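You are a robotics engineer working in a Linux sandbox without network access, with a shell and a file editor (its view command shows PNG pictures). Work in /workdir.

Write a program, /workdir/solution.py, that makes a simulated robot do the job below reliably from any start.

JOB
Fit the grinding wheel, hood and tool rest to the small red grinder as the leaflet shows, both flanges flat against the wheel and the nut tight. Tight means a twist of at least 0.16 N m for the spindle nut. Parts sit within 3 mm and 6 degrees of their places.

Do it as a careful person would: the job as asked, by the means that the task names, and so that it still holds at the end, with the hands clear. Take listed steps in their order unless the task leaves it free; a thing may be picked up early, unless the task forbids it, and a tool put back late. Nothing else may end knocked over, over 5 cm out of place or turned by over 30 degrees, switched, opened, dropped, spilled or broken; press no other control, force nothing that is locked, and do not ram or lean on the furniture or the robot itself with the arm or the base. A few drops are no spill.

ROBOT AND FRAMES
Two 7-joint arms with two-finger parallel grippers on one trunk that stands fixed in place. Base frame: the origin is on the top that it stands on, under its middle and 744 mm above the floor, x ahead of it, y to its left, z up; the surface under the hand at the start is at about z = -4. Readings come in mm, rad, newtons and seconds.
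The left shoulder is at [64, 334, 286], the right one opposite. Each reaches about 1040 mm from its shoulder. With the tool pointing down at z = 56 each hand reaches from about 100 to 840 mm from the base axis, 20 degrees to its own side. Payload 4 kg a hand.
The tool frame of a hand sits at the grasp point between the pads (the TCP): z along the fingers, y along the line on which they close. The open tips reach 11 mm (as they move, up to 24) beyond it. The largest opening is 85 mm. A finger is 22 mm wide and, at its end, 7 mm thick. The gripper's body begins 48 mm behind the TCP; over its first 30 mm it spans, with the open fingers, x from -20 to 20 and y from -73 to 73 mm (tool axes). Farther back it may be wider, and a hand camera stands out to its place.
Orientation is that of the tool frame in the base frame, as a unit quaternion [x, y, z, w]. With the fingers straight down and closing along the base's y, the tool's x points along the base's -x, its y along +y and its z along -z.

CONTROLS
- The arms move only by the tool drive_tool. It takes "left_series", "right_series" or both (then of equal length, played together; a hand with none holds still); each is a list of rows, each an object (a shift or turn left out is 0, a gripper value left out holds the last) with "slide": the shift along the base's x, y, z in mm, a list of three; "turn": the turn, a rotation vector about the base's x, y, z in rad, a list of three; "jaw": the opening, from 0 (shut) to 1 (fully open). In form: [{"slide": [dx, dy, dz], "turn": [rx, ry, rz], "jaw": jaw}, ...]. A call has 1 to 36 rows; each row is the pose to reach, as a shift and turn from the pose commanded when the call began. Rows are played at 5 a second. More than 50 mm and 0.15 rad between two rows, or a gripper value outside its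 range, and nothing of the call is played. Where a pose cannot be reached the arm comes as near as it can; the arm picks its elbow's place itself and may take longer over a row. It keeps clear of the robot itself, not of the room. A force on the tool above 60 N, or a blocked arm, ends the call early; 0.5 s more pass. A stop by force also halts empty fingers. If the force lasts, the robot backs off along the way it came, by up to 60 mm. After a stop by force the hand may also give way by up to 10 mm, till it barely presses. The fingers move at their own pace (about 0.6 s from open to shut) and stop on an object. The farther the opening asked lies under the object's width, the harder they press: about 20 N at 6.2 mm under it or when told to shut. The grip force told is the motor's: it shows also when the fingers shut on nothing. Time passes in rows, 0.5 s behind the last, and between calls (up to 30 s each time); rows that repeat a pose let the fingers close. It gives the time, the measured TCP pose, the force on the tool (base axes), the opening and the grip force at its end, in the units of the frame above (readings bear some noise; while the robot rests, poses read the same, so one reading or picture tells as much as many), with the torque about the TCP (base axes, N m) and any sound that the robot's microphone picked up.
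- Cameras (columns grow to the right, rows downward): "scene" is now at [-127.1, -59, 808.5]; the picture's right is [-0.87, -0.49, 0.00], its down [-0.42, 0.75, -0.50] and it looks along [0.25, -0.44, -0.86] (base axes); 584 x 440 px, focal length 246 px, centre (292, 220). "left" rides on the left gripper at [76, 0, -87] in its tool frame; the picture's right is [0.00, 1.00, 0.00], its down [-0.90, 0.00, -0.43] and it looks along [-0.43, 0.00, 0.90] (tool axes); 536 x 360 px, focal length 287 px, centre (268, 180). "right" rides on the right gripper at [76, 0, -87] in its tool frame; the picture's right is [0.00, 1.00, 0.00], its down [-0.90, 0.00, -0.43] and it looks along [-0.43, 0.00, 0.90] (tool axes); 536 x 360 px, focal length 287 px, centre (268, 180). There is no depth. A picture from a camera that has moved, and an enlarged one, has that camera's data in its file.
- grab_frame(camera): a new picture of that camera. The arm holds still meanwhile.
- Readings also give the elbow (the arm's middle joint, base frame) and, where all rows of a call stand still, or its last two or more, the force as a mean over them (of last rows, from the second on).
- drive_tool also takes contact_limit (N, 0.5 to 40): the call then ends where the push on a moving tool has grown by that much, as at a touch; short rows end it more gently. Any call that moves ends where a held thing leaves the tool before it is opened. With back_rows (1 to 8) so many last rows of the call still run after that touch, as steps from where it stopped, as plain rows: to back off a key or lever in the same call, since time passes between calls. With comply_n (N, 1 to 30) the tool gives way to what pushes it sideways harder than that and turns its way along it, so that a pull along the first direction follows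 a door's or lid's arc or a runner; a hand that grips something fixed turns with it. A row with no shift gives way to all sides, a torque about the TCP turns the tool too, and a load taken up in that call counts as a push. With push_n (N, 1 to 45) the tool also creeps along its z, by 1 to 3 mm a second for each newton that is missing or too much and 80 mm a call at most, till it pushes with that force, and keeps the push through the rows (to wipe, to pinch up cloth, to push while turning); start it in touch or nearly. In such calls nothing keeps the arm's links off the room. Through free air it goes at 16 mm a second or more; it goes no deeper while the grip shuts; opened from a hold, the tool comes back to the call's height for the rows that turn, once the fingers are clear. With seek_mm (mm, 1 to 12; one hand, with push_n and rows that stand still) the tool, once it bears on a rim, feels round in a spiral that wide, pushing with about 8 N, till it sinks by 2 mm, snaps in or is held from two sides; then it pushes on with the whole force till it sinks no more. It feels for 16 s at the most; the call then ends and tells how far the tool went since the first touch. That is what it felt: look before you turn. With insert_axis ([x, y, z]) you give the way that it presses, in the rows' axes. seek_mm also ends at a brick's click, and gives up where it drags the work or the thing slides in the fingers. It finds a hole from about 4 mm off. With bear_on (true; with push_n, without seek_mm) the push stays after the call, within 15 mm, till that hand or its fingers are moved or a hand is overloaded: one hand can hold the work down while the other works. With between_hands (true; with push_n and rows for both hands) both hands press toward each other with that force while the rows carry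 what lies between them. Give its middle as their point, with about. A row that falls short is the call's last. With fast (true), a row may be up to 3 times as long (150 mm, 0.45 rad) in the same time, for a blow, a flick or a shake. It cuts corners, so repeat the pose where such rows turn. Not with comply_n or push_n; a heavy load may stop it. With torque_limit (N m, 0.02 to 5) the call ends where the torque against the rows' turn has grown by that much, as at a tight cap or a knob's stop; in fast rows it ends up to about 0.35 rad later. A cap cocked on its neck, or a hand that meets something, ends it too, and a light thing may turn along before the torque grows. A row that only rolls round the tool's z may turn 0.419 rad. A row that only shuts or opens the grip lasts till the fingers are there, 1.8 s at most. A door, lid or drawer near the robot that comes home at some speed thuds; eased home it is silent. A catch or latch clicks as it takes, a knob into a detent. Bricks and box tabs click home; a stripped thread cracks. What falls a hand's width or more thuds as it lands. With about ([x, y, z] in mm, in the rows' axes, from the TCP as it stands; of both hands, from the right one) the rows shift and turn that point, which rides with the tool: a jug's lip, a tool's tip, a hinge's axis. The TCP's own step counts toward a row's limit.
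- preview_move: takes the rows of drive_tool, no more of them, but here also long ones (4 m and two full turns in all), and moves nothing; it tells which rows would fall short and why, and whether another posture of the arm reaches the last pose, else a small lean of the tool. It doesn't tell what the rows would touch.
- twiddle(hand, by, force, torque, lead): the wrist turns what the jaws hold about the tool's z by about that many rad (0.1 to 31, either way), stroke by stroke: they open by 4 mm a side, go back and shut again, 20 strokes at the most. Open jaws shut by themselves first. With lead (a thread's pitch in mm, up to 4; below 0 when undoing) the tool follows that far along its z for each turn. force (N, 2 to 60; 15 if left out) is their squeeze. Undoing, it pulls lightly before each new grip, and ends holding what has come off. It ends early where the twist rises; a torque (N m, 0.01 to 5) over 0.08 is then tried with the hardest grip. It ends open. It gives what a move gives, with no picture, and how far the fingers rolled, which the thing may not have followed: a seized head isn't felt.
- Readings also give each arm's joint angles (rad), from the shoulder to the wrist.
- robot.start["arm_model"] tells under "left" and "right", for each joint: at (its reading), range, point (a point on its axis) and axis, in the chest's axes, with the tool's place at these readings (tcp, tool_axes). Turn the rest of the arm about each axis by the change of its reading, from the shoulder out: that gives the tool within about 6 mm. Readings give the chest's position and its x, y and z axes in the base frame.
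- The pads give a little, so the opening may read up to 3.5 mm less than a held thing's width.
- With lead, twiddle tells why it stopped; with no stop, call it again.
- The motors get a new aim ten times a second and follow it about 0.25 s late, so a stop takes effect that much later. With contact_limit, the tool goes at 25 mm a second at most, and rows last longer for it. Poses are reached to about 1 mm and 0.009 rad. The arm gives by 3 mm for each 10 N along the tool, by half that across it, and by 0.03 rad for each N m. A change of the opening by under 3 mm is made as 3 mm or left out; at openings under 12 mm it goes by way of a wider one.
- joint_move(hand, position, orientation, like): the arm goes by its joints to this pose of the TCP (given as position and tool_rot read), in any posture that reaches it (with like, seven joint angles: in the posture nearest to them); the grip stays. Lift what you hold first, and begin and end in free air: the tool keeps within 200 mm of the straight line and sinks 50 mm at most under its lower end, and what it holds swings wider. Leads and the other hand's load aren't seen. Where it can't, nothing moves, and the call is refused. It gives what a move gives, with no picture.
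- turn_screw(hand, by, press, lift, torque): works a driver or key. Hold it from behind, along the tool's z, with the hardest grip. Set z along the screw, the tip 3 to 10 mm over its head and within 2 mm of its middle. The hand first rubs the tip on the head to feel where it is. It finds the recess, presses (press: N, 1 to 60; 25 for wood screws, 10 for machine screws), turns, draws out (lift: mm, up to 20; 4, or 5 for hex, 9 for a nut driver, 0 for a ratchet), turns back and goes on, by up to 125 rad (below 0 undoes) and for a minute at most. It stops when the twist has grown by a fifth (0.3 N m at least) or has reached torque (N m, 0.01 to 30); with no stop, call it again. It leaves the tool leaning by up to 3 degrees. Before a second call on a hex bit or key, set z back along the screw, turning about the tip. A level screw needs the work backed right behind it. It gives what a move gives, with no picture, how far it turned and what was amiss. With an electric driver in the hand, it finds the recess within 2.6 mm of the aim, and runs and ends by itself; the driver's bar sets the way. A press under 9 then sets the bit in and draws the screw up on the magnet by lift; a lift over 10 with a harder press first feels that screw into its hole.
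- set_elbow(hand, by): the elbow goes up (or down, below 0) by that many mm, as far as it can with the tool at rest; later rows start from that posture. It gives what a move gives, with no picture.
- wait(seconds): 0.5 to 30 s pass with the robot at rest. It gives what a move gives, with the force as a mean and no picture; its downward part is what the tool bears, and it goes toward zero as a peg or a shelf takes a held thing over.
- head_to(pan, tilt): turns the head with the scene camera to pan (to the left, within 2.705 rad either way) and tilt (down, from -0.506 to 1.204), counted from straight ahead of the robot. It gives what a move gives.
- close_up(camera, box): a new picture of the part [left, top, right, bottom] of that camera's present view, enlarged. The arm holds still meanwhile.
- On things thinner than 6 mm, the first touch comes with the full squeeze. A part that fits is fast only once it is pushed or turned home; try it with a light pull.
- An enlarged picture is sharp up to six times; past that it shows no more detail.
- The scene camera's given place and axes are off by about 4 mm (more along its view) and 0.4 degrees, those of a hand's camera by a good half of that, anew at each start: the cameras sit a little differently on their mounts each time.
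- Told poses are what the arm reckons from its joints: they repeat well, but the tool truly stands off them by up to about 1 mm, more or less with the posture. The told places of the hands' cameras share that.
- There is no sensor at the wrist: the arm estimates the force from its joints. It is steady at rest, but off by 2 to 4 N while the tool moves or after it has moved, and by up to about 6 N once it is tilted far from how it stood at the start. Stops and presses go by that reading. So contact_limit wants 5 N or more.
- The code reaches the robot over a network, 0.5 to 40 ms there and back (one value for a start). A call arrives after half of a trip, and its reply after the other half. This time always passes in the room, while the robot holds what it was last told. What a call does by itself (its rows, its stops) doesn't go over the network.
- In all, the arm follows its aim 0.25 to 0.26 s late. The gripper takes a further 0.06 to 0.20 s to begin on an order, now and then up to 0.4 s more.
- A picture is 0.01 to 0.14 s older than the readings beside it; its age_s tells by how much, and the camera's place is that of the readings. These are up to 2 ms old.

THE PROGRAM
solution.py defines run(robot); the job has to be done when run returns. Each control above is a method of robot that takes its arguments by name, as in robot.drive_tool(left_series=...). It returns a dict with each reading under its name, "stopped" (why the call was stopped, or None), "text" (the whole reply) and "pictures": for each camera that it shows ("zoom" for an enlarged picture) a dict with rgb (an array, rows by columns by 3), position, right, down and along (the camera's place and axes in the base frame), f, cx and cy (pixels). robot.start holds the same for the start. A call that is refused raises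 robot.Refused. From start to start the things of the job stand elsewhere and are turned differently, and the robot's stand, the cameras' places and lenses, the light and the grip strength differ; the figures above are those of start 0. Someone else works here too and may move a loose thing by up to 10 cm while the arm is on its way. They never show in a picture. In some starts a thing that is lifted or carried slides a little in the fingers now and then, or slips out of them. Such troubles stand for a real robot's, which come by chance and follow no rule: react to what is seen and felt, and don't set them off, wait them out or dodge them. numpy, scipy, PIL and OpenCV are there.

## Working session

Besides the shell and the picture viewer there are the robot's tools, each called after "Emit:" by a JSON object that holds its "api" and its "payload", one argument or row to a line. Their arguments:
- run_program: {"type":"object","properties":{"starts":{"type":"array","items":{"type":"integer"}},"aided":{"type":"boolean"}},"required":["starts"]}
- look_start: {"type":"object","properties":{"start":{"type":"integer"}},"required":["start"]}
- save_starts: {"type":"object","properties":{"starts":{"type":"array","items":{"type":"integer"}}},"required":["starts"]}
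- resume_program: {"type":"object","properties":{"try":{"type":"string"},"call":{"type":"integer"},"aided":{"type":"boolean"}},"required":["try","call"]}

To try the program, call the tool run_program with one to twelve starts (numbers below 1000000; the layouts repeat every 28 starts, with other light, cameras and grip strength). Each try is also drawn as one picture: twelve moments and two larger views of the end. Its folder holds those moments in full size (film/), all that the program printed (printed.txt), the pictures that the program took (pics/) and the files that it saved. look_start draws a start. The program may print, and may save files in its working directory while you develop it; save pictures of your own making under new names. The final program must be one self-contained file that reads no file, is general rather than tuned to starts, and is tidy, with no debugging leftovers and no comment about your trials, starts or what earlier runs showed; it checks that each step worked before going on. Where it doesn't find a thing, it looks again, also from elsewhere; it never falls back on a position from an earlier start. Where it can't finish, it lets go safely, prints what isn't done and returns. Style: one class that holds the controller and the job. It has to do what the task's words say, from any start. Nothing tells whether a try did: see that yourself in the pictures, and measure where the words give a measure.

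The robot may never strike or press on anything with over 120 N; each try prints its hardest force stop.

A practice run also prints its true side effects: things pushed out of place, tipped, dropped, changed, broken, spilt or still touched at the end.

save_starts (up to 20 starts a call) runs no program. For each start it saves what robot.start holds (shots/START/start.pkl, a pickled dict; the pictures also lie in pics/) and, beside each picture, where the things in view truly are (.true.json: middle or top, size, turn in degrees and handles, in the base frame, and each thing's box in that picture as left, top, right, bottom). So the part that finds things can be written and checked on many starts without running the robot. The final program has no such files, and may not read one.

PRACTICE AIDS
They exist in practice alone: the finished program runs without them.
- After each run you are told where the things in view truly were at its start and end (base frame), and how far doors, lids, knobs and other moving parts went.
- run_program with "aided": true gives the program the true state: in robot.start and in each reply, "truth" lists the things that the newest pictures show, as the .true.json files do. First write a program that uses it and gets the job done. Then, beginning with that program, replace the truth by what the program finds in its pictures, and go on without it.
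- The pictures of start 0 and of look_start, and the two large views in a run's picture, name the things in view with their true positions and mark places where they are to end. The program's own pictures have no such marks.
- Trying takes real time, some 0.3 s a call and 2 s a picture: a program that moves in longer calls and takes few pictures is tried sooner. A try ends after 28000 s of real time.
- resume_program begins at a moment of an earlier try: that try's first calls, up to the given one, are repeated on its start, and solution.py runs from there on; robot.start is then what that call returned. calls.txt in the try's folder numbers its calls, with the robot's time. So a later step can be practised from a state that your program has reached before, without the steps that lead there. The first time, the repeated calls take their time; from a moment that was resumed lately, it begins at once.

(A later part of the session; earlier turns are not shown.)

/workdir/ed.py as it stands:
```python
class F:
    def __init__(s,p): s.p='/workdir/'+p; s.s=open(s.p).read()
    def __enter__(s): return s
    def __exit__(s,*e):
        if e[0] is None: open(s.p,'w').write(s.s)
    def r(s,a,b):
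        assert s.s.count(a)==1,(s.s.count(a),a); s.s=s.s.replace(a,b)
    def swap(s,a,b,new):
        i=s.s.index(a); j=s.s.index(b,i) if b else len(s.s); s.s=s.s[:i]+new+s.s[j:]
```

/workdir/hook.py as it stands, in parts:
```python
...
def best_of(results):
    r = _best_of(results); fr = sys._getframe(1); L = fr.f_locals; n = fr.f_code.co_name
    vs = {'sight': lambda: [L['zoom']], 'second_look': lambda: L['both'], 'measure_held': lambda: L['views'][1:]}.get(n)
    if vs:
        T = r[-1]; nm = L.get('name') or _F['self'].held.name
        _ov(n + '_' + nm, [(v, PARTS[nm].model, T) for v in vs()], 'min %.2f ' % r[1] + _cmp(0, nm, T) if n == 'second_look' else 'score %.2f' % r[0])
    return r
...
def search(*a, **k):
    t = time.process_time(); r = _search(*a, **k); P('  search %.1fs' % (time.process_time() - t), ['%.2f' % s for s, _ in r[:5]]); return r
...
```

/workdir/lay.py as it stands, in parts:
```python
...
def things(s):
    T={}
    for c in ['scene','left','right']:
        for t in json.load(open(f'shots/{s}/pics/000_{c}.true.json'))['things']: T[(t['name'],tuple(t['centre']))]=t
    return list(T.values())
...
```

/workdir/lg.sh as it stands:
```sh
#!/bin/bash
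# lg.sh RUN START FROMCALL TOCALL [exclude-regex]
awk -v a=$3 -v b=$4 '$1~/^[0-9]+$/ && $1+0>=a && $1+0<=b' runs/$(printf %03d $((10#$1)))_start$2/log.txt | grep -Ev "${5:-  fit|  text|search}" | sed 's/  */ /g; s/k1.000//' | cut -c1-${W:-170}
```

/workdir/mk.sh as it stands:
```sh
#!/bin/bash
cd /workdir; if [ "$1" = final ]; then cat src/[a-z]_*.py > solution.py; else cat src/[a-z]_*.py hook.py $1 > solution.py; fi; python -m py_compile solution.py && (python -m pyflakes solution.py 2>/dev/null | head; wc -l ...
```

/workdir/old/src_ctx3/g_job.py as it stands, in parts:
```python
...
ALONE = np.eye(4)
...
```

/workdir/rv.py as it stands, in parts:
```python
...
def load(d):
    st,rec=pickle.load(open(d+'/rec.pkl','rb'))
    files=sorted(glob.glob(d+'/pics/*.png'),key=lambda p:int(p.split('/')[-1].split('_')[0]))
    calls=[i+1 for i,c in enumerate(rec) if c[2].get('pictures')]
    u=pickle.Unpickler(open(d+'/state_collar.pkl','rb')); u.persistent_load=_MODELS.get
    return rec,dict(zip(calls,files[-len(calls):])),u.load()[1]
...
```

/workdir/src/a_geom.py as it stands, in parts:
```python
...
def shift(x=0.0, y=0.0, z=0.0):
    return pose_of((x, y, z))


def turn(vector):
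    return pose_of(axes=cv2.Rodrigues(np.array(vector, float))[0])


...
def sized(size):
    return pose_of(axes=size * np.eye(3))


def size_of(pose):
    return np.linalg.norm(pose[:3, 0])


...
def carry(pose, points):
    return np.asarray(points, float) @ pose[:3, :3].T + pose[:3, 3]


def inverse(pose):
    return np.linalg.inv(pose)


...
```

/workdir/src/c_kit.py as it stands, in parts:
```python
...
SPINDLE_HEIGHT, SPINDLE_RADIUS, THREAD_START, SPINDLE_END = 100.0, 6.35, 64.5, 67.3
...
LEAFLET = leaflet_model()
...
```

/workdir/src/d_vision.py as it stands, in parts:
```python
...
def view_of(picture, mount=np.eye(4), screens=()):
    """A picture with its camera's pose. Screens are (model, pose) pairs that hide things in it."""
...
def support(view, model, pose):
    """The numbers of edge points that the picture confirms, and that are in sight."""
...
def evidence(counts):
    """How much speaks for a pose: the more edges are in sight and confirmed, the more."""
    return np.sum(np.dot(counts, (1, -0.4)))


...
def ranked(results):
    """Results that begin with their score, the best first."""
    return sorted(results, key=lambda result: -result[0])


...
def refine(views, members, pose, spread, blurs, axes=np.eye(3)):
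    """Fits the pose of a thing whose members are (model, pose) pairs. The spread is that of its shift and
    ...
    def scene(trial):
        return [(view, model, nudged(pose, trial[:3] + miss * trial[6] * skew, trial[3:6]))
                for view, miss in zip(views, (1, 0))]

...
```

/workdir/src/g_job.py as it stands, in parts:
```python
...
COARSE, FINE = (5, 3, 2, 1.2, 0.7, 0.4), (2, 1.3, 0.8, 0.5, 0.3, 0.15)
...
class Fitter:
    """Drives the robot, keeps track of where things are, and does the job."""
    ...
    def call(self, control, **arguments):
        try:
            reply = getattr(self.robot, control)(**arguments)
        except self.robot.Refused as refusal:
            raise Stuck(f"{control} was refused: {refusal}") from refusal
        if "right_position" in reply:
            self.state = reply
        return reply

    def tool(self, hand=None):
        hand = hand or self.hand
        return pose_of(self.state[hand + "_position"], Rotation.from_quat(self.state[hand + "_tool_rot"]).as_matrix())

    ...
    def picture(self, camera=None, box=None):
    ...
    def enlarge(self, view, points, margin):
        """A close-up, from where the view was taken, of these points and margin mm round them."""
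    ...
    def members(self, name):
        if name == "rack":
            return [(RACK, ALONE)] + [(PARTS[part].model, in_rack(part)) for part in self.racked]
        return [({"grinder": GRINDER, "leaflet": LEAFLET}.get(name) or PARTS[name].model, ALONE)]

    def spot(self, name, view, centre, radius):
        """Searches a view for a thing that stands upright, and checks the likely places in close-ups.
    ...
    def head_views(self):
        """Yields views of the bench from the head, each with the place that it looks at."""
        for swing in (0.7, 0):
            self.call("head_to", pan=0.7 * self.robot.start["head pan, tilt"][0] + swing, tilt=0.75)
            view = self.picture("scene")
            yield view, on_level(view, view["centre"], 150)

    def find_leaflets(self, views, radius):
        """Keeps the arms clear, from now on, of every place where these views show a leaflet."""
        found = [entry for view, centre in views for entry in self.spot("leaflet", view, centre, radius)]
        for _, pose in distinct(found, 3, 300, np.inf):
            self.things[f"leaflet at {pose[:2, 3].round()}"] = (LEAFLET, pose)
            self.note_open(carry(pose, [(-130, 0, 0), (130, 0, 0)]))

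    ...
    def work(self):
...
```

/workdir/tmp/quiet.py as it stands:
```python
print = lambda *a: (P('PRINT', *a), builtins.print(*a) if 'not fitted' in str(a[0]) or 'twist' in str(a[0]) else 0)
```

View /workdir/tmp/m2.png

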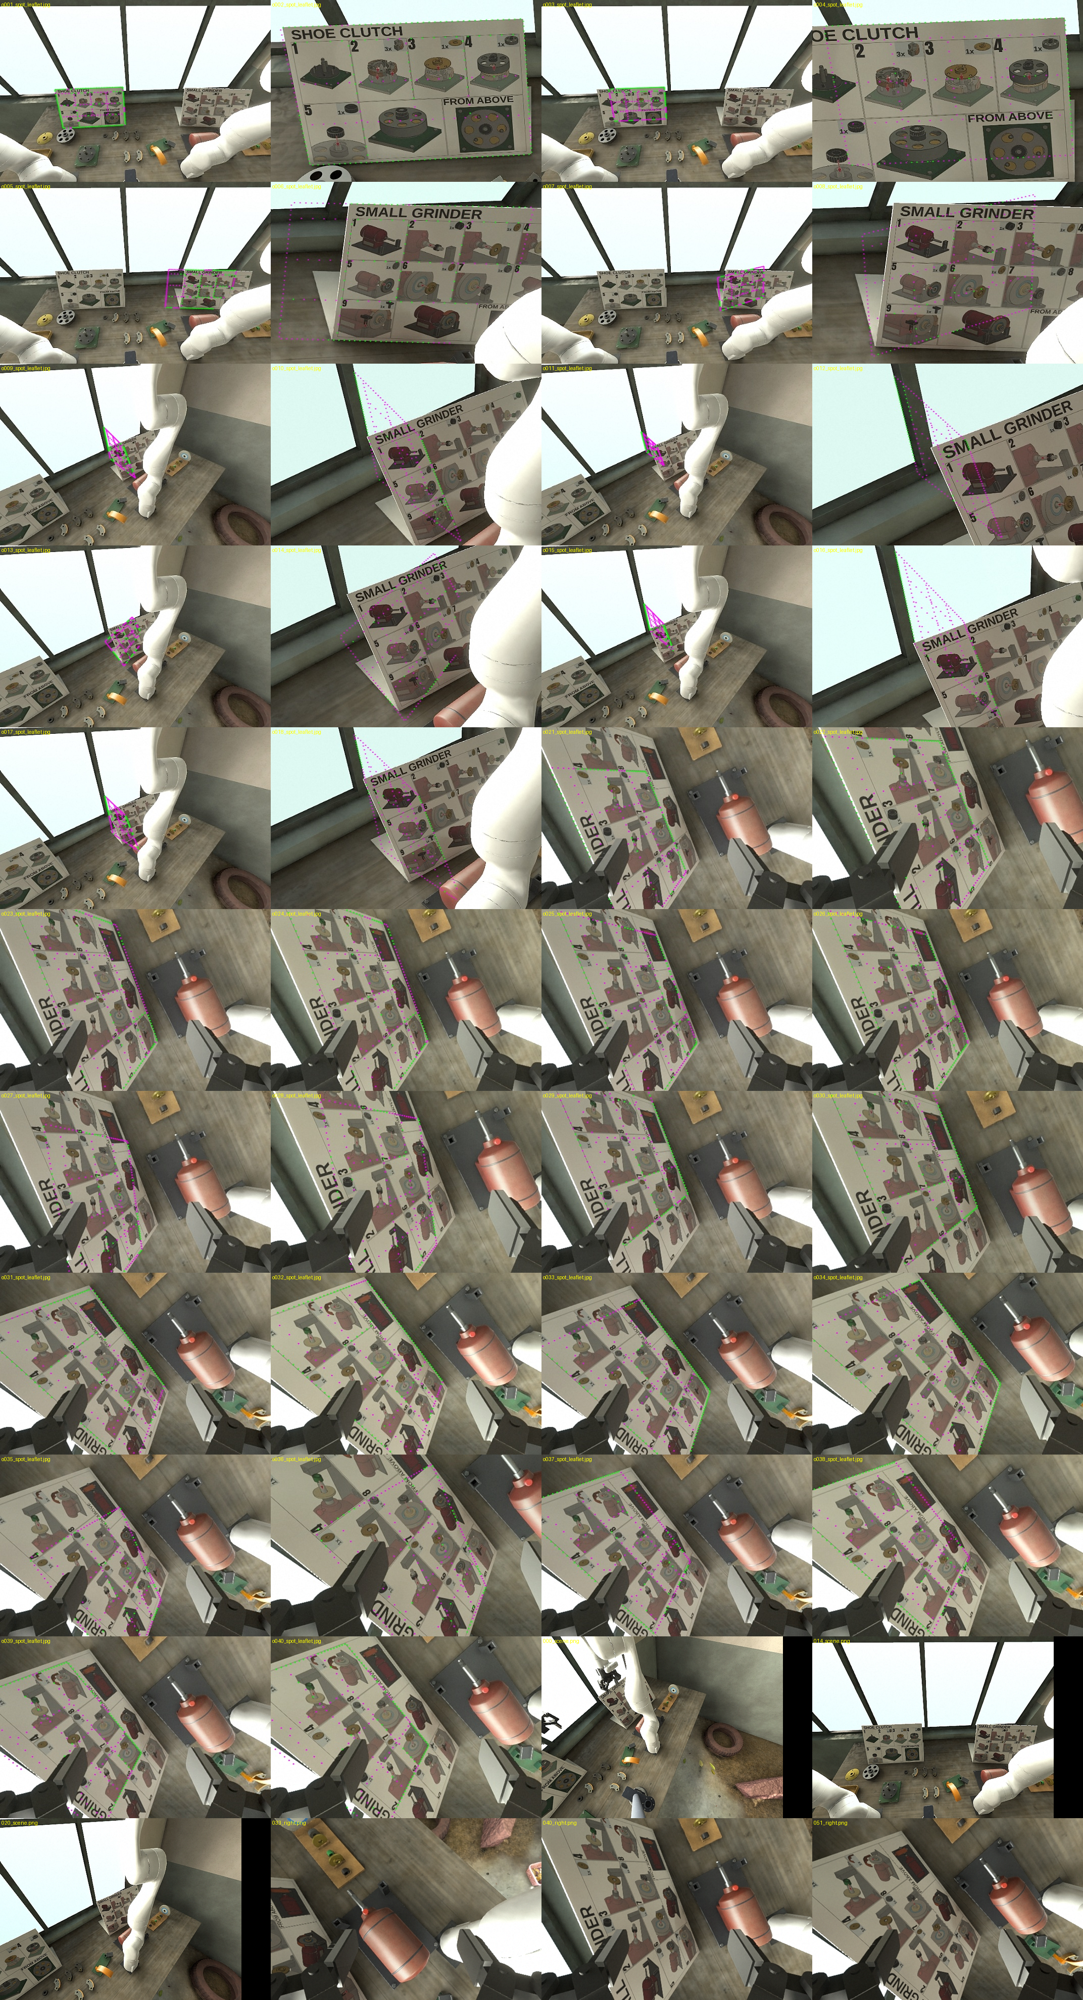

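```bash
cd /workdir && grep -n "LEAFLET" -B1 -A12 src/c_kit.py | head -60; grep -n "def leaflet" -A16 src/c_kit.py; ls shots | sort -n | tr '\n' ' '; ls shots/0 shots/0/pics; python - <<'E'
import glob,json
for f in sorted(glob.glob('shots/*/pics/*scene.true.json'))[:3]:
    d=json.load(open(f)); T=d if isinstance(d,list) else d.get('things',d)
    print(f,[t for t in T if 'leaf' in t['name']])
E
```

```text
88-                  + box((39, -11, BOARD), (61, 11, 34), 3))
89:LEAFLET = leaflet_model()
90-
91-# A part: its model, where it sits on the grinder, how wide it is between the fingers, and for those
92-# that go on the spindle their radius, their faces and their pocket (middle, half length, half width, top).
93-Part = collections.namedtuple("Part", "model seat width radius faces pocket", defaults=[None] * 3)
94-PARTS = {
95-    "collar": Part(COLLAR, (6.75, 0, 0), 23, 11.5, (-6.75, 6.75), (-124.3, 11.3, 14, 13.8)),
96-    "inner flange": Part(flange_model(-1), (21, 0, 0), 48, 24, (-7.5, 2.5), (-79.9, 7, 24, 19)),
97-    "bush": Part(BUSH, (31.3, 0, 0), 19.6, 9.8, (-7.8, 7.8), (-35, 12.1, 12.6, 13.1)),
98-    "wheel": Part(WHEEL, (31.5, 0, 0), 16, 62.5, (-8, 8), (115.5, 12.5, 53, 32)),
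99-    "outer flange": Part(flange_model(1), (42.5, 0, 0), 48, 24, (-2.5, 7.5), (15.2, 7, 24, 19)),
100-    "nut": Part(NUT, (57, 0, 0), 34, 17, (-6.5, 6.5), (60.5, 11.1, 18.1, 15.7)),
101-    "hood": Part(hood_model(), (SOCKET_X, 0, 0), 32),
63:def leaflet_model():
64-    def face(x, rise):
65-        return x, 147 * rise - 96, 263 * rise + 2
66-
67-    pieces = loop([face(-210, 0), face(210, 0), face(210, 1), face(-210, 1)], 10)
68-    for rise in (0.31, 0.605, 0.895):
69-        pieces += line(face(-200, rise), face(200, rise), 20)
70-    for x, rise in ((-100, 0.025), (0, 0.31), (100, 0.31)):
71-        pieces += line(face(x, rise), face(x, 0.895), 20)
72-    for _, y, z in (face(0, rise) for rise in np.linspace(0.1, 0.8, 5)):
73-        pieces += paint("printed", np.linspace(-170, 170, 5), [y], [z]) + paint("pale", (-203, 203), [y], [z])
74-    (_, planes), corners = block((-210, -96, 0), (210, 96, 265))
75-    return model_of(pieces + [("solid", np.vstack([planes, [0, -0.873, 0.488, 84.7]])), corners])
76-
77-
78-GRINDER = grinder_model()
79-COLLAR = bored(disc(-6.75, 6.75, 11.5, 1.2) + paint("grey", [0], (-6, 6), (-6, 6)), (-6.75, 6.75), 7.3)
0 1 2 3 4 5 6 7 8 9 10 11 12 13 14 15 16 17 18 19 20 21 22 23 24 25 26 27 28 29 32 35 shots/0:
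pics
start.pkl

shots/0/pics:
000_left.json
000_left.png
000_left.true.json
000_right.json
000_right.png
000_right.true.json
000_scene.json
000_scene.png
000_scene.true.json
shots/0/pics/000_scene.true.json [{'name': 'leaflet', 'centre': [504.0, -497.0, 126.0], 'size': [414.0, 190.0, 261.0], 'yaw': -100.0, 'tilt': 0, 'foot_top_z': [-4.0, 257.0], 'box': [125, 105, 239, 222]}]
shots/1/pics/000_scene.true.json []
shots/10/pics/000_scene.true.json []
```

Emit:
{"api": "save_starts", "payload": {
  "starts": [212,213,214,215,216,217,218,219,220,221,222,223,224,225,226,227,228,229,230,231]
}}

```text
shots/212: start.pkl, pics/000_scene.true.json, pics/000_right.true.json, pics/000_left.true.json
shots/213: start.pkl, pics/000_scene.true.json, pics/000_right.true.json, pics/000_left.true.json
shots/214: start.pkl, pics/000_scene.true.json, pics/000_right.true.json, pics/000_left.true.json
shots/215: start.pkl, pics/000_scene.true.json, pics/000_right.true.json, pics/000_left.true.json
shots/216: start.pkl, pics/000_scene.true.json, pics/000_right.true.json, pics/000_left.true.json
shots/217: start.pkl, pics/000_scene.true.json, pics/000_right.true.json, pics/000_left.true.json
shots/218: start.pkl, pics/000_scene.true.json, pics/000_right.true.json, pics/000_left.true.json
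shots/219: start.pkl, pics/000_scene.true.json, pics/000_right.true.json, pics/000_left.true.json
shots/220: start.pkl, pics/000_scene.true.json, pics/000_right.true.json, pics/000_left.true.json
shots/221: start.pkl, pics/000_scene.true.json, pics/000_right.true.json, pics/000_left.true.json
shots/222: start.pkl, pics/000_scene.true.json, pics/000_right.true.json, pics/000_left.true.json
shots/223: start.pkl, pics/000_scene.true.json, pics/000_right.true.json, pics/000_left.true.json
shots/224: start.pkl, pics/000_scene.true.json, pics/000_right.true.json, pics/000_left.true.json
shots/225: start.pkl, pics/000_scene.true.json, pics/000_right.true.json, pics/000_left.true.json
shots/226: start.pkl, pics/000_scene.true.json, pics/000_right.true.json, pics/000_left.true.json
shots/227: start.pkl, pics/000_scene.true.json, pics/000_right.true.json, pics/000_left.true.json
shots/228: start.pkl, pics/000_scene.true.json, pics/000_right.true.json, pics/000_left.true.json
shots/229: start.pkl, pics/000_scene.true.json, pics/000_right.true.json, pics/000_left.true.json
shots/230: start.pkl, pics/000_scene.true.json, pics/000_right.true.json, pics/000_left.true.json
shots/231: start.pkl, pics/000_scene.true.json, pics/000_right.true.json, pics/000_left.true.json
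```

Emit:
{"api": "save_starts", "payload": {
  "starts": [232,233,234,235,236,237,238,239,240,241,242,243,244,245,246,247,248,249,250,251]
}}

```text
shots/232: start.pkl, pics/000_scene.true.json, pics/000_right.true.json, pics/000_left.true.json
shots/233: start.pkl, pics/000_scene.true.json, pics/000_right.true.json, pics/000_left.true.json
shots/234: start.pkl, pics/000_scene.true.json, pics/000_right.true.json, pics/000_left.true.json
shots/235: start.pkl, pics/000_scene.true.json, pics/000_right.true.json, pics/000_left.true.json
shots/236: start.pkl, pics/000_scene.true.json, pics/000_right.true.json, pics/000_left.true.json
shots/237: start.pkl, pics/000_scene.true.json, pics/000_right.true.json, pics/000_left.true.json
shots/238: start.pkl, pics/000_scene.true.json, pics/000_right.true.json, pics/000_left.true.json
shots/239: start.pkl, pics/000_scene.true.json, pics/000_right.true.json, pics/000_left.true.json
shots/240: start.pkl, pics/000_scene.true.json, pics/000_right.true.json, pics/000_left.true.json
shots/241: start.pkl, pics/000_scene.true.json, pics/000_right.true.json, pics/000_left.true.json
shots/242: start.pkl, pics/000_scene.true.json, pics/000_right.true.json, pics/000_left.true.json
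shots/243: start.pkl, pics/000_scene.true.json, pics/000_right.true.json, pics/000_left.true.json
shots/244: start.pkl, pics/000_scene.true.json, pics/000_right.true.json, pics/000_left.true.json
shots/245: start.pkl, pics/000_scene.true.json, pics/000_right.true.json, pics/000_left.true.json
shots/246: start.pkl, pics/000_scene.true.json, pics/000_right.true.json, pics/000_left.true.json
shots/247: start.pkl, pics/000_scene.true.json, pics/000_right.true.json, pics/000_left.true.json
shots/248: start.pkl, pics/000_scene.true.json, pics/000_right.true.json, pics/000_left.true.json
shots/249: start.pkl, pics/000_scene.true.json, pics/000_right.true.json, pics/000_left.true.json
shots/250: start.pkl, pics/000_scene.true.json, pics/000_right.true.json, pics/000_left.true.json
shots/251: start.pkl, pics/000_scene.true.json, pics/000_right.true.json, pics/000_left.true.json
```

```bash
cd /workdir && nproc; cat > tmp/lf0.py <<'E'
import glob,json,re,numpy as np
for s in list(range(0,30))+list(range(212,252)):
    seen={}
    for f in glob.glob(f'shots/{s}/pics/*.true.json'):
        d=json.load(open(f)); T=d if isinstance(d,list) else d.get('things',d)
        for t in T:
            if 'leaf' in t['name']: seen[tuple(map(int,t['centre'][:2]))]=(round(t['size'][0]/420,3),t['yaw'])
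    print(s,s%28,seen,end=' | ')
print()
ks=[]
for f in sorted(glob.glob('runs/0[56]*/log.txt')):
    for l in open(f):
        m=re.search(r'note leaflet 0.* k([\d.]+)',l)
        if m: ks.append(float(m.group(1)))
print(np.percentile(ks,[0,5,25,50,75,95,100]))
E
python tmp/lf0.py
```

```text
2
0 0 {(504, -497): (0.986, -100.0)} | 1 1 {} | 2 2 {(512, -132): (0.964, -55.0)} | 3 3 {(567, 207): (1.052, -91.0)} | 4 4 {(527, 67): (1.071, -81.0)} | 5 5 {(557, 252): (0.948, -87.0)} | 6 6 {(551, 242): (0.983, -88.0), (510, -690): (0.983, -85.0)} | 7 7 {(518, 66): (1.01, -87.0)} | 8 8 {(520, 21): (0.974, -87.0)} | 9 9 {(547, 23): (0.926, -122.0)} | 10 10 {} | 11 11 {(539, 83): (1.036, -93.0)} | 12 12 {(498, 151): (0.979, -93.0)} | 13 13 {(541, 115): (0.969, -90.0)} | 14 14 {(510, -137): (1.055, -82.0)} | 15 15 {} | 16 16 {(619, 64): (0.995, -84.0)} | 17 17 {(457, -86): (1.033, -131.0)} | 18 18 {(493, 175): (1.01, -97.0)} | 19 19 {} | 20 20 {} | 21 21 {(604, 111): (1.048, -96.0)} | 22 22 {(437, -608): (0.988, -95.0)} | 23 23 {(528, -344): (1.021, -85.0)} | 24 24 {(418, -634): (1.081, -99.0), (521, 234): (1.081, -93.0)} | 25 25 {} | 26 26 {(526, 50): (0.936, -87.0)} | 27 27 {} | 28 0 {(504, -497): (0.986, -100.0)} | 29 1 {(603, -391): (1.055, -92.0)} | 212 16 {(619, 64): (0.995, -84.0)} | 213 17 {(457, -86): (1.033, -131.0)} | 214 18 {(493, 175): (1.01, -97.0)} | 215 19 {} | 216 20 {} | 217 21 {(604, 111): (1.048, -96.0)} | 218 22 {} | 219 23 {} | 220 24 {(418, -634): (1.081, -99.0), (521, 234): (1.081, -93.0)} | 221 25 {} | 222 26 {(526, 50): (0.936, -87.0)} | 223 27 {} | 224 0 {(504, -497): (0.986, -100.0)} | 225 1 {} | 226 2 {(512, -132): (0.964, -55.0)} | 227 3 {(567, 207): (1.052, -91.0), (491, -712): (1.052, -76.0)} | 228 4 {(527, 67): (1.071, -81.0)} | 229 5 {} | 230 6 {(510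, -690): (0.983, -85.0), (551, 242): (0.983, -88.0)} | 231 7 {(518, 66): (1.01, -87.0)} | 232 8 {(520, 21): (0.974, -87.0)} | 233 9 {(547, 23): (0.926, -122.0)} | 234 10 {} | 235 11 {(539, 83): (1.036, -93.0)} | 236 12 {(498, 151): (0.979, -93.0)} | 237 13 {(541, 115): (0.969, -90.0)} | 238 14 {(510, -137): (1.055, -82.0)} | 239 15 {(466, -688): (1.014, -88.0), (541, 259): (1.014, -94.0)} | 240 16 {(619, 64): (0.995, -84.0)} | 241 17 {(457, -86): (1.033, -131.0)} | 242 18 {(493, 175): (1.01, -97.0)} | 243 19 {(575, 309): (1.024, -86.0)} | 244 20 {(771, -284): (0.938, -39.0)} | 245 21 {(604, 111): (1.048, -96.0)} | 246 22 {} | 247 23 {(528, -344): (1.021, -85.0)} | 248 24 {(418, -634): (1.081, -99.0), (521, 234): (1.081, -93.0)} | 249 25 {} | 250 26 {(526, 50): (0.936, -87.0)} | 251 27 {} | 
[0.927  0.9377 0.971  1.005  1.053  1.082  1.092 ]
```

```bash
cd /workdir && cat > tmp/lf1.py <<'E'
import sys,glob,json,pickle,cv2,numpy as np,os
np.set_printoptions(suppress=True,precision=0)
G={'__name__':'x'}; exec(''.join(open(f).read() for f in sorted(glob.glob(sys.argv[1]+'/[a-z]_*.py'))),G)
truth={}
for f in glob.glob('shots/*/pics/*.true.json'):
    d=json.load(open(f)); T=d if isinstance(d,list) else d.get('things',d)
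    for t in T:
        if 'leaf' in t['name']: truth.setdefault(int(f.split('/')[1])%28,set()).add(tuple(t['centre'][:2]))
def pic(f):
    P={k:np.array(v) if isinstance(v,list) else v for k,v in json.load(open(f[:-4]+'.json')).items()}
    P['rgb']=cv2.imread(f)[:,:,::-1].copy(); return P
class R:
    class Refused(Exception): pass
    def __init__(s,d,n):
        s.start=pickle.load(open(f'shots/{n}/start.pkl','rb')); s.fs=sorted(glob.glob(d+'/pics/*_scene.png'))[1:]
    def head_to(s,**k): s.p=pic(s.fs.pop(0)); return {}
    def grab_frame(s,camera): return {'pictures':{camera:s.p}}
    def close_up(s,camera,box):
        l,t,r,b=box; k=min(2,s.p['rgb'].shape[1]/(r-l))
        return {'pictures':{'zoom':dict(s.p,rgb=cv2.resize(s.p['rgb'][t:b,l:r],None,fx=k,fy=k,interpolation=cv2.INTER_CUBIC),f=s.p['f']*k,cx=(s.p['cx']-l)*k,cy=(s.p['cy']-t)*k)}}
for d in sorted(glob.glob('runs/069_*')+glob.glob('runs/07[012]_*'),key=lambda d:int(d[-3:])%28):
    n=int(d[-3:]); F=G['Fitter'](R(d,n)); F.find_leaflets(F.head_views(),520)
    est=[p for m,p in F.things.values() if m is G['LEAFLET']]; out=[]; T=list(truth.get(n%28,[]))
    for p in est:
        e=[np.hypot(*(p[:2,3]-t)) for t in T]
        if e and min(e)<250: out.append('err%d'%min(e)); T.pop(int(np.argmin(e)))
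        else: out.append('%s k%.2f y%d'%(p[:2,3],G['size_of'](p),np.degrees(G['heading'](p))))
    print(n%28,n,*out,'MISSED '*len(T),flush=True)
E
python - <<'E'
from ed import F
with F('src/g_job.py') as f:
    f.r('''        lifts, degrees, slack = {
            "grinder": ([shift(z=SPINDLE_HEIGHT) @ shift(x=75)], range(0, 360, 5), 6),
            "leaflet": ([sized(0.94), ALONE, sized(1.06)], range(-150, -29, 4), 8),
            "rack": ([ALONE], range(0, 360, 4), 5)}[name]
        stances = [shift(z=self.bench) @ turn(np.radians(angle) * Z) @ sized(self.size) @ lift
                   for angle in degrees for lift in lifts]
''','''        lifts, degrees, slack, panels = {
            "grinder": ([sized(self.size) @ shift(75, 0, SPINDLE_HEIGHT)], range(0, 360, 5), 6, [0]),
            "leaflet": ([sized(size) for size in (0.93, 0.98, 1.03, 1.08)], range(-150, -29, 4), 8, (0, -100, 100)),
            "rack": ([sized(self.size)], range(0, 360, 4), 5, [0])}[name]
        stances = [shift(z=self.bench) @ turn(np.radians(angle) * Z) @ lift for angle in degrees for lift in lifts]
''')
    f.r('''                pose = refine([view], members, pose, spread, (1.5 * slack, slack, *COARSE[1:4]))[1]
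''','''                pose = best_of(refine([view], members, pose @ shift(x=x), spread, (1.5 * slack, slack, *COARSE[1:4]))
                               for x in panels)[1]  # a printed grid also fits one panel aside
''')
E
export OMP_NUM_THREADS=1 OPENBLAS_NUM_THREADS=1
(python tmp/lf1.py old/src_ctx12c > tmp/lf_old.txt 2>&1 &  python tmp/lf1.py src > tmp/lf_new.txt 2>&1; wait); paste -d'|' tmp/lf_old.txt tmp/lf_new.txt | column -t -s'|'
```

```text
bash: column: command not found
```

```bash
cd /workdir && paste -d'|' tmp/lf_old.txt <(cut -d' ' -f3- tmp/lf_new.txt)
```

```text
0 224 err13 [607. 294.] k0.99 y-94 |err14 [607. 295.] k0.99 y-94 
1 225 err13 [523. 421.] k1.07 y-82 |err13 
2 226 err4 |err3 
3 227 err9 MISSED |err9 MISSED 
4 228 err1 |err2 
5 229 err4 [ 497. -654.] k0.96 y-107 |[ 496. -654.] k0.96 y-107 err4 
6 230 err14 err11 |err14 err11 
7 231 err5 |err6 
8 232 err4 |err4 
9 233 err7 |err7 
10 234 [ 501. -393.] k0.94 y-94 [587. 385.] k0.93 y-93 |[ 504. -394.] k0.94 y-94 [587. 385.] k0.93 y-93 
11 235 err6 |err6 
12 236 err1 |err1 
13 237 err6 |err6 
14 238 err4 |err4 
15 239 err10 MISSED |err10 MISSED 
16 212 err1 |err1 
16 240 err3 |err3 
17 213 err3 |err3 
17 241 err7 |err7 
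18 214 err16 |err17 
18 242 err12 |err12 
19 215 [ 578. -547.] k1.03 y-89 err5 |[ 577. -546.] k1.03 y-89 err5 
19 243 [ 570. -543.] k1.01 y-88 err13 |[ 570. -543.] k1.01 y-88 err12 
20 216 err5 |err5 
20 244 err4 |err4 
21 217 err5 |err5 
21 245 err5 |err7 
22 218 [602. 225.] k0.99 y-93 err5 |[602. 225.] k0.99 y-93 err8 
22 246 [591. 227.] k0.99 y-93 err6 |[591. 227.] k0.99 y-93 err4 
23 219 err5 |err5 
23 247 err8 |err9 
24 220 err7 err7 |err7 err125 
24 248 err4 MISSED |err4 err8 
25 221 [ 606. -559.] k1.07 y-82 [544. 288.] k1.07 y-83 |[ 606. -559.] k1.07 y-82 [544. 289.] k1.07 y-83 
25 249 [ 610. -543.] k1.08 y-82 [538. 303.] k1.07 y-83 |[ 610. -543.] k1.08 y-82 [538. 303.] k1.08 y-83 
26 222 err6 |err6 
26 250 err10 |err10 
27 223 [ 539. -450.] k0.96 y-74 |[ 539. -450.] k0.96 y-74 
27 251 [ 531. -453.] k0.96 y-74 [531. 441.] k0.95 y-85 |[ 531. -452.] k0.96 y-74 [533. 442.] k0.96 y-85 
```

```bash
cd /workdir && cat > tmp/lf2.py <<'E'
s=open('tmp/lf1.py').read(); exec(s[:s.index("for d in sorted(glob.glob('runs/069")])
_r=G['refine']
def rf(v,m,p,*a):
    r=_r(v,m,p,*a); print('   ' if v[0]['f']<300 else ' Z ',p[:2,3],'%.2f'%r[0],r[1][:3,3],'k%.2f y%d'%(G['size_of'](r[1]),np.degrees(G['heading'](r[1]))),np.round(G['support'](v[0],G['LEAFLET'],r[1]))) if r[0]>.42 else 0; return r
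G['refine']=rf
_s=G['search']
def se(*a):
    r=_s(*a); print('search',[('%.2f'%x,p[:2,3]) for x,p in r]); return r
G['search']=se
for n in sys.argv[2:]:
    d=sorted(glob.glob(f'runs/069_start{n}')+glob.glob(f'runs/07[012]_start{n}'))[0]; print(d,truth[int(n)%28])
    F=G['Fitter'](R(d,n)); F.find_leaflets(F.head_views(),520)
E
python tmp/lf2.py src 220 227 239 | sed 's/array//g'
```

```text
runs/069_start220 {(418.0, -634.0), (521.0, 234.0)}
search [('0.74', ([527., 233.])), ('0.50', ([585., 300.])), ('0.48', ([585., 204.])), ('0.46', ([479., 224.])), ('0.42', ([527., 147.]))]
    [527. 233.] 0.67 [528. 232.  -4.] k1.08 y-92 [160. 235.]
    [535. 341.] 0.43 [533. 348.  -3.] k1.09 y-92 [104. 235.]
    [520. 125.] 0.47 [523. 112.  -4.] k1.08 y-92 [112. 235.]
 Z  [528. 232.] 0.65 [529. 232.  -4.] k1.08 y-92 [157. 235.]
search [('0.45', ([ 498., -545.])), ('0.44', ([ 498., -641.])), ('0.43', ([ 469., -564.])), ('0.42', ([ 431., -641.])), ('0.42', ([ 546., -603.]))]
    [ 498. -641.] 0.51 [ 507. -630.   -5.] k0.88 y-93 [104. 197.]
    [ 491. -734.] 0.60 [ 497. -758.    3.] k0.81 y-96 [ 83. 135.]
 Z  [ 497. -758.] 0.52 [ 496. -760.    4.] k0.82 y-97 [ 73. 134.]
    [ 431. -641.] 0.66 [ 426. -640.   -5.] k1.09 y-97 [ 96. 139.]
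    [ 446. -534.] 0.44 [ 441. -533.   -5.] k1.09 y-98 [ 82. 180.]
    [ 416. -748.] 0.68 [ 403. -759.   -3.] k1.10 y-99 [62. 86.]
 Z  [ 403. -759.] 0.65 [ 405. -758.   -3.] k1.09 y-98 [59. 85.]
runs/070_start227 {(491.0, -712.0), (567.0, 207.0)}
search [('0.59', ([575., 204.])), ('0.43', ([604., 185.])), ('0.37', ([566., 185.])), ('0.36', ([681., 386.])), ('0.36', ([748., 434.]))]
    [575. 204.] 0.66 [574. 201.  -4.] k1.06 y-91 [158. 235.]
    [575. 307.] 0.43 [574. 313.  -3.] k1.06 y-91 [104. 235.]
    [575. 101.] 0.47 [571.  87.  -5.] k1.06 y-91 [113. 235.]
 Z  [574. 201.] 0.60 [574. 201.  -4.] k1.06 y-91 [144. 235.]
    [604. 185.] 0.44 [589. 193.  -7.] k1.03 y-91 [107. 235.]
    [597.  87.] 0.45 [574.  85.  -9.] k1.06 y-92 [109. 235.]
 Z  [574.  85.] 0.45 [574.  84. -10.] k1.06 y-91 [108. 235.]
search [('0.39', ([ 487., -581.])), ('0.39', ([ 583., -725.])), ('0.39', ([ 545., -667.])), ('0.38', ([ 506., -638.])), ('0.38', ([ 564., -715.]))]
    [ 564. -715.] 0.44 [ 556. -720.   -6.] k0.84 y-78 [ 88. 197.]
    [ 596. -802.] 0.44 [ 586. -804.   -8.] k0.80 y-73 [ 81. 181.]
runs/071_start239 {(541.0, 259.0), (466.0, -688.0)}
search [('0.57', ([546., 250.])), ('0.44', ([575., 231.])), ('0.41', ([594., 259.])), ('0.41', ([ 469., -480.])), ('0.37', ([508., 240.]))]
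 Z  [546. 250.] 0.65 [548. 250.  -4.] k1.01 y-95 [156. 235.]
 Z  [553. 352.] 0.43 [556. 357.  -3.] k1.01 y-95 [102. 235.]
 Z  [539. 147.] 0.44 [538. 145.  -5.] k1.01 y-95 [107. 235.]
 Z  [548. 250.] 0.65 [548. 251.  -4.] k1.00 y-95 [157. 235.]
 Z  [562. 138.] 0.43 [541. 143.  -8.] k1.01 y-95 [103. 235.]
 Z  [ 482. -388.] 0.42 [ 478. -379.   -6.] k0.98 y-94 [101. 235.]
search [('0.44', ([ 484., -509.])), ('0.43', ([ 532., -634.])), ('0.41', ([ 484., -586.])), ('0.41', ([ 570., -500.])), ('0.40', ([ 455., -490.]))]
 Z  [ 462. -588.] 0.45 [ 459. -592.   -4.] k0.99 y-89 [ 81. 176.]
 Z  [ 459. -592.] 0.45 [ 459. -591.   -4.] k1.00 y-88 [ 82. 178.]
```

```bash
cd /workdir && python - <<'E'
from ed import F
with F('src/g_job.py') as f:
    f.r('''                pose = best_of(refine([view], members, pose @ shift(x=x), spread, (1.5 * slack, slack, *COARSE[1:4]))
                               for x in panels)[1]  # a printed grid also fits one panel aside
                zoom = self.enlarge(view, carry(pose, members[0][0]["edge"][:, :3]), 20)
''','''                fits = [refine([view], members, pose @ shift(x=x), spread, (1.5 * slack, slack, *COARSE[1:4]))[1]
                        for x in panels]  # a printed grid also fits one panel aside
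                pose = best_of((evidence(support(view, model, placed)), placed) for placed in fits)[1]
                zoom = self.enlarge(view, carry(pose, model["edge"][:, :3]), 20)
''')
    f.r('''        view = dict(view, screens=[screen for screen in view["screens"] if screen[0] is not members[0][0]])
''','''        model = members[0][0]
        view = dict(view, screens=[screen for screen in view["screens"] if screen[0] is not model])
''')
E
cat > tmp/lf3.py <<'E'
s=open('tmp/lf1.py').read(); exec(s[:s.index("for d in sorted(glob.glob('runs/069")])
globals().update({k:v for k,v in G.items() if k[0]!='_'})
for d in ['runs/070_start227','runs/071_start239','runs/072_start248']:
    n=int(d[-3:]); F=Fitter(R(d,n)); fs=[f for f in sorted(glob.glob(d+'/pics/*.png')) if f.endswith(('right.png','left.png')) and '000_' not in f][1:3]
    T=np.array(min(truth[n%28],key=lambda t:t[1])); found=[]
    for f in fs:
        h=f.split('_')[-1][:-4]; F.hand=h; F.robot.p=pic(f); tool=view_of(F.robot.p)['camera']@inverse(F.lens[h])
        F.state=dict(F.state,**{h+'_position':tool[:3,3],h+'_tool_rot':Rotation.from_matrix(tool[:3,:3]).as_quat()})
        r=F.spot('leaflet',F.picture(),np.array([T[0]-90,T[1],26]),260); found+=r
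    print(n,[('%.2f'%s,int(np.hypot(*(p[:2,3]-T)))) for s,p in ranked(found)])
E
export OMP_NUM_THREADS=1 OPENBLAS_NUM_THREADS=1
(python tmp/lf1.py src > tmp/lf_new.txt 2>&1 & python tmp/lf3.py old/src_ctx12c; python tmp/lf3.py src; wait); cut -d' ' -f2- tmp/lf_new.txt | tr '\n' '|'
```

```text
227 []
239 []
248 []
227 []
239 []
248 []
224 err14 [607. 295.] k0.99 y-94 |225 err13 |226 err3 |227 err9 MISSED |228 err2 |229 [ 496. -654.] k0.96 y-107 err4 |230 err14 err11 |231 err6 |232 err4 |233 err7 |234 [ 504. -394.] k0.94 y-94 [587. 385.] k0.93 y-93 |235 err6 |236 err1 |237 err6 |238 err4 |239 err10 MISSED |212 err1 |240 err3 |213 err3 |241 err7 |214 err17 |242 err12 |215 [ 577. -546.] k1.03 y-89 err5 |243 [ 570. -543.] k1.01 y-88 err12 |216 err5 |244 err4 |217 err5 |245 err7 |218 [602. 225.] k0.99 y-93 err8 |246 [591. 227.] k0.99 y-93 err4 |219 err5 |247 err9 |220 err7 err9 |248 err4 err8 |221 [ 606. -559.] k1.07 y-82 [544. 289.] k1.07 y-83 |249 [ 610. -543.] k1.08 y-82 [538. 303.] k1.08 y-83 |222 err6 |250 err10 |223 [ 539. -450.] k0.96 y-74 |251 [ 531. -452.] k0.96 y-74 [533. 442.] k0.96 y-85 |
```

```bash
cd /workdir && W=200 ./lg.sh 73 246 470 545; grep -E "held|note grinder" runs/073_start246/log.txt | sed 's/  */ /g' | cut -c1-120; grep -n "def circle" -A5 src/*.py; grep -n "WORKPLACE" src/c_kit.py; python - <<'E'
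from PIL import Image, ImageDraw
import glob
fs=sorted(glob.glob('runs/073_start246/o*measure_held_tool*.jpg'))
W,H=804,540
m=Image.new('RGB',(W*2,H*2))
for i,n in enumerate(fs):
    im=Image.open(n).convert('RGB').resize((W,H))
    m.paste(im,(i%2*W,i//2*H))
m.save('tmp/m2.png')
E
```

```text
 470 677 travel right [ 387.8 -200.4 206.4] tilt 0.03 [-0.2 0.3 0.7 2. -0.2 0.9 0.3] plan [0.4 0.2 0. 2. 0. 0.9 0. ]
 471 677 sight hood [ 314.3 -228. 53.2] y-70.1 t2.1 k0.929 
 473 678 sight hood [ 314.9 -227.6 53.3] y-70.1 t2.3 k0.929 
 482 696 travel right [ 319. -599.3 154. ] tilt 0.00 [-1. 0.4 0.2 2. -0.1 0.8 -0.6] plan [-0.8 0.4 -0. 2. -0. 0.8 -0.7]
 484 696 held hood [-82.5 -0.6 18.4] G [ 236.7 -565.3 87.5] y-94.1 t0.0 k0.929
 487 703 push True [-0.4 -0.3 0.6] F [ 0.1 -0.5 12. ] 
 492 708 sight hood [ 233.9 -594.7 86.5] y-94.2 t1.6 k0.929 
 492 708 OFF hood 1.1 0.029 [-0.2 -0.7 -1. ]
 492 708 note hood [ 234.6 -594.9 87.5] y-94.1 t0.0 k0.929 
 492 708 PLAN tool rest right final w45 c0.0 tips [ 0. 8.5 -18.4] z [-0. 0.5 -0.9] x [-0. -0.9 -0.5] tilts 30 30
 496 714 travel right [ 266.4 -289.4 161.7] tilt 0.52 [-0.2 0.5 0.5 2. -0.2 1.2 0.2] plan [ 0.2 0.4 -0. 2. -0. 1.2 -0. ]
 497 714 sight tool rest [ 201.7 -302.1 48.3] y102.0 t2.1 k0.929 
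 499 716 sight tool rest [ 202.4 -301.6 47.5] y102.5 t2.3 k0.929 
 509 745 travel right [ 156.2 -589.3 133.3] tilt 0.53 [-1.5 0.3 -0.4 2.4 0.9 0.8 0.5] plan [-1.8 0.3 -0. 2.4 0.9 0.7 0.7]
 511 745 held tool rest [-0.9 -0.3 1.5] G [ 240.9 -565.5 87.5] y-94.1 t0.0 k0.929
 514 750 push False [-0.2 -0.2 24.7] F [-2.7 0.1 13.6] 
 517 752 held tool rest [-0.3 -0.1 1.9] G [ 241. -565.8 87.5] y-94.1 t0.0 k0.929
 520 756 push False [ 0.6 -2.1 24.1] F [-3.6 -3.8 14.7] 
 523 758 held tool rest [-0.3 0. 1.9] G [ 240.5 -565.7 87.5] y-94.1 t0.0 k0.929
 526 763 push False [-0.4 0.8 24.3] F [-3.4 -3.5 12.5] 
 529 764 held tool rest [-0.6 -0.3 1.8] G [ 240.7 -565.8 87.5] y-94.1 t0.0 k0.929
 532 771 push True [ 0.9 -0.1 1.7] F [-2. -2.8 16.4] 
 537 775 sight tool rest [ 162.7 -589.6 86.2] y-94.3 t0.0 k0.929 
 537 775 OFF tool rest 1.0 0.004 [-0.4 1. 0. ]
 537 775 note tool rest [ 161.7 -589.9 86.2] y-94.1 t0.0 k0.929 
 541 783 travel right [ 275.1 -597. 262.4] tilt 0.36 [-0.3 0.3 -0.5 1.7 -0.1 1.4 2.4] plan [-0.7 0.3 -0. 1.7 -0.2 1.4 2.5]
 544 784 sight hood [ 235.2 -594.6 87. ] y-94.1 t1.1 k0.929 
 544 784 OFF hood 0.6 0.019 [-0.4 0.6 -0.6]
 544 784 note hood [ 234.6 -594.9 87.5] y-94.1 t0.0 k0.929 
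 544 784 cpu 74
 34 45 note grinder [ 237.9 -563.6 96. ] y-94.1 t0.0 k0.910 
 40 52 note grinder [ 238.7 -565. 95.5] y-94.1 t0.0 k0.901 
 46 56 note grinder [ 239. -564.4 89.1] y-94.1 t0.0 k0.928 
 52 66 note grinder [ 238.4 -565.8 90.7] y-94.2 t0.0 k0.919 
 59 78 note grinder [ 238.9 -564.1 87.5] y-94.1 t0.0 k0.929 
 114 173 fit 40 measure_held_collar share 0.82 130 [ 233. -646.4 87.6] y-94.2 t0.3 k0.935 f764 score 1.83
 114 173 held collar [-3.3 -0.3 19.6] G [ 238.6 -563.9 87.5] y-94.0 t0.0 k0.929
 139 205 fit 44 measure_held_inner flange share 0.81 146 [ 232.5 -646.5 87.6] y-94.2 t0.2 k0.935 f643 score 1.84
 139 205 held inner flange [ 0. 0.2 13.9] G [ 238.6 -563.8 87.5] y-94.0 t0.0 k0.929
 164 237 fit 48 measure_held_bush share 0.80 158 [ 232.2 -646.6 87.6] y-93.8 t0.3 k0.940 f788 score 1.74
 164 237 held bush [-5.9 0.1 20.7] G [ 238.6 -563.8 87.5] y-94.0 t0.0 k0.929
 189 272 fit 52 measure_held_wheel share 0.81 98 [ 233.3 -647.2 89. ] y-94.0 t1.3 k0.929 f352 score 1.65
 189 272 held wheel [ 1.5 0.1 50.2] G [ 237.2 -564.8 87.5] y-94.1 t0.0 k0.929
 216 305 fit 57 measure_held_outer flange share 0.76 223 [ 230.9 -642.6 87.2] y-94.2 t0.1 k0.939 f600 score 1.77
 216 305 held outer flange [-10.1 0. 15.2] G [ 238.6 -563.8 87.5] y-94.1 t0.0 k0.929
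 241 336 fit 61 measure_held_nut share 0.80 147 [ 232.2 -646.1 87. ] y-93.7 t8.6 k0.947 f679 score 1.82
 241 336 held nut [ 0.7 0.2 15.5] G [ 238.4 -564. 87.5] y-94.0 t0.0 k0.929
 484 696 fit 79 measure_held_hood share 0.81 53 [ 236.7 -593. 135.5] y-93.9 t1.9 k0.929 f468 score 1.40
 484 696 held hood [-82.5 -0.6 18.4] G [ 236.7 -565.3 87.5] y-94.1 t0.0 k0.929
 511 745 fit 83 measure_held_tool rest share 0.26 164 [ 157.5 -589.5 131.9] y-93.9 t0.7 k0.929 f495 score 1.43
 511 745 held tool rest [-0.9 -0.3 1.5] G [ 240.9 -565.5 87.5] y-94.1 t0.0 k0.929
 517 752 fit 84 measure_held_tool rest share 0.43 175 [ 161.5 -589.5 119. ] y-93.8 t1.3 k0.929 f495 score 1.50
 517 752 held tool rest [-0.3 -0.1 1.9] G [ 241. -565.8 87.5] y-94.1 t0.0 k0.929
 523 758 fit 85 measure_held_tool rest share 0.31 175 [ 165.1 -588.6 120. ] y-94.3 t0.6 k0.929 f497 score 1.58
 523 758 held tool rest [-0.3 0. 1.9] G [ 240.5 -565.7 87.5] y-94.1 t0.0 k0.929
 529 764 fit 86 measure_held_tool rest share 0.43 166 [ 163.9 -586.3 119.6] y-93.8 t0.4 k0.929 f498 score 1.70
 529 764 held tool rest [-0.6 -0.3 1.8] G [ 240.7 -565.8 87.5] y-94.1 t0.0 k0.929
src/a_geom.py:31:def circle(middle, radius):
src/a_geom.py-32-    return middle + radius * COMPASS
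src/a_geom.py-33-
src/a_geom.py-34-
src/a_geom.py-35-def pose_of(place=(0, 0, 0), axes=np.eye(3)):
src/a_geom.py-36-    pose = np.eye(4)
7:WORKPLACE = [(SOCKET_X, -SOCKET_Y, -30), (SOCKET_X, SOCKET_Y, -30), (40, 0, 7)]
```

View /workdir/tmp/m2.png

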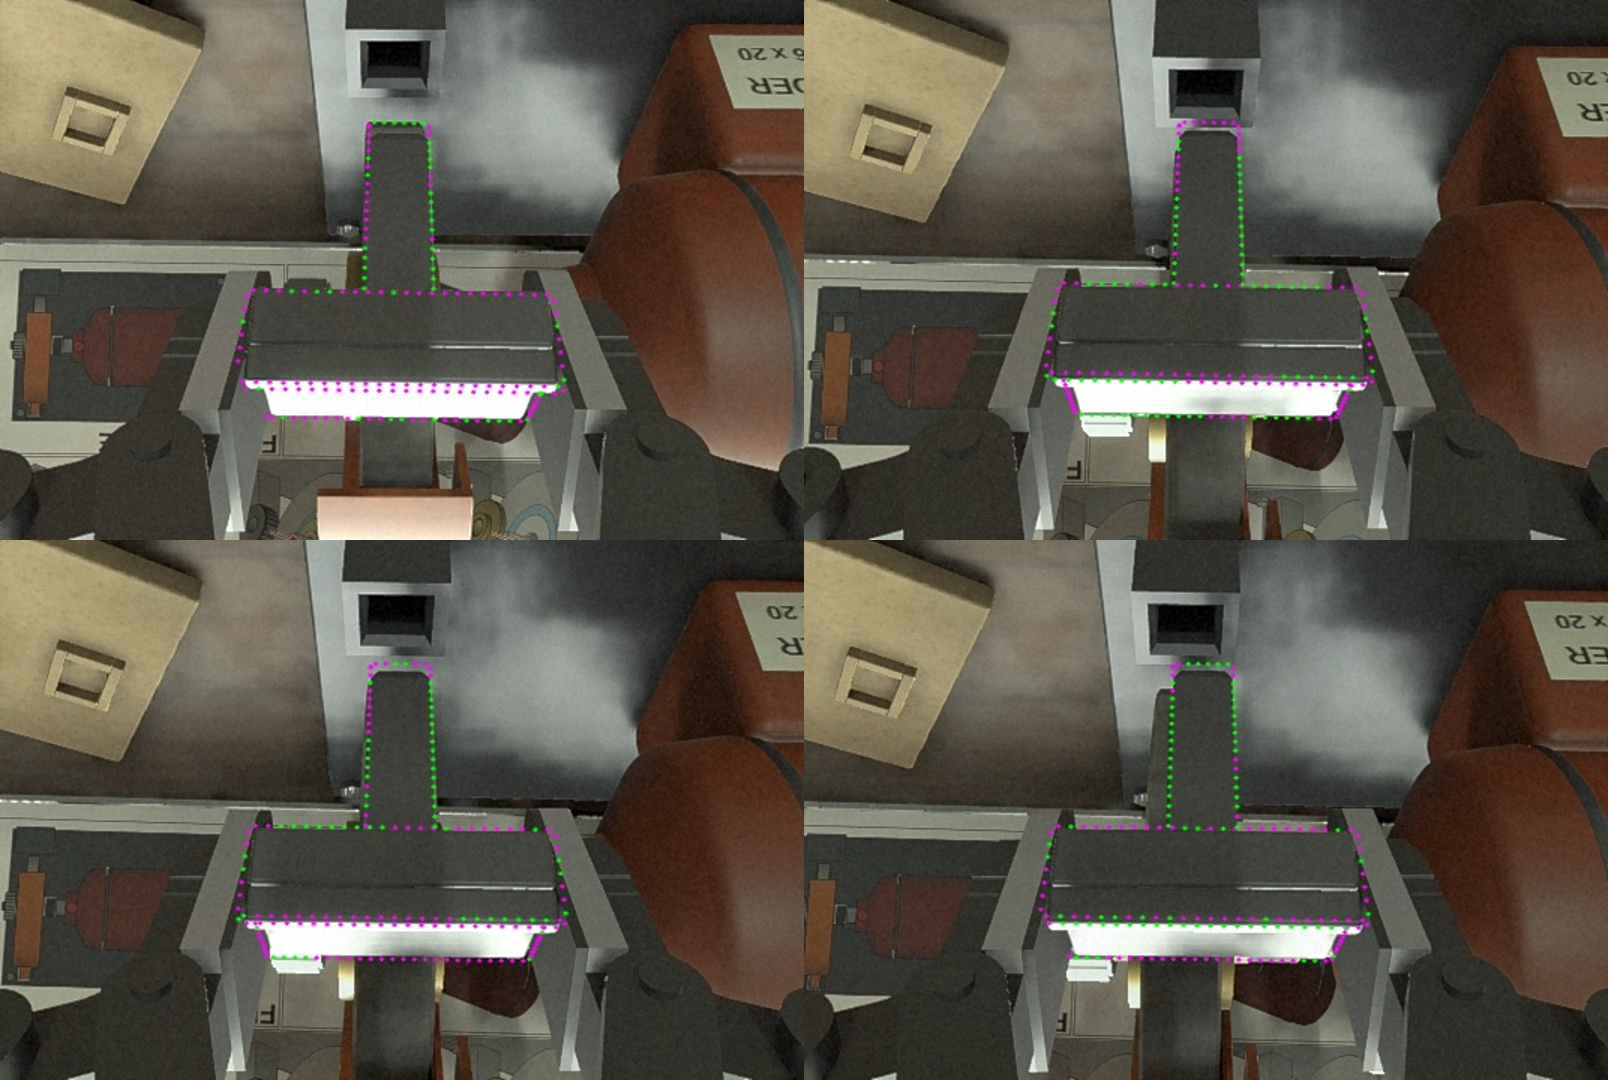

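```bash
cd /workdir && cat tmp/quiet.py > tmp/short.py && cat >> tmp/short.py <<'E'
class _Done(Exception): pass
def _mg(self): raise _Done()
Fitter.measure_grinder = _mg
def _run(robot):
    try: Fitter(robot).work()
    except _Done: builtins.print([(p[:2, 3].round(), round(size_of(p), 2)) for m, p in _F['self'].things.values() if m is LEAFLET])
E
./mk.sh tmp/short.py
```

```text
1959 solution.py
```

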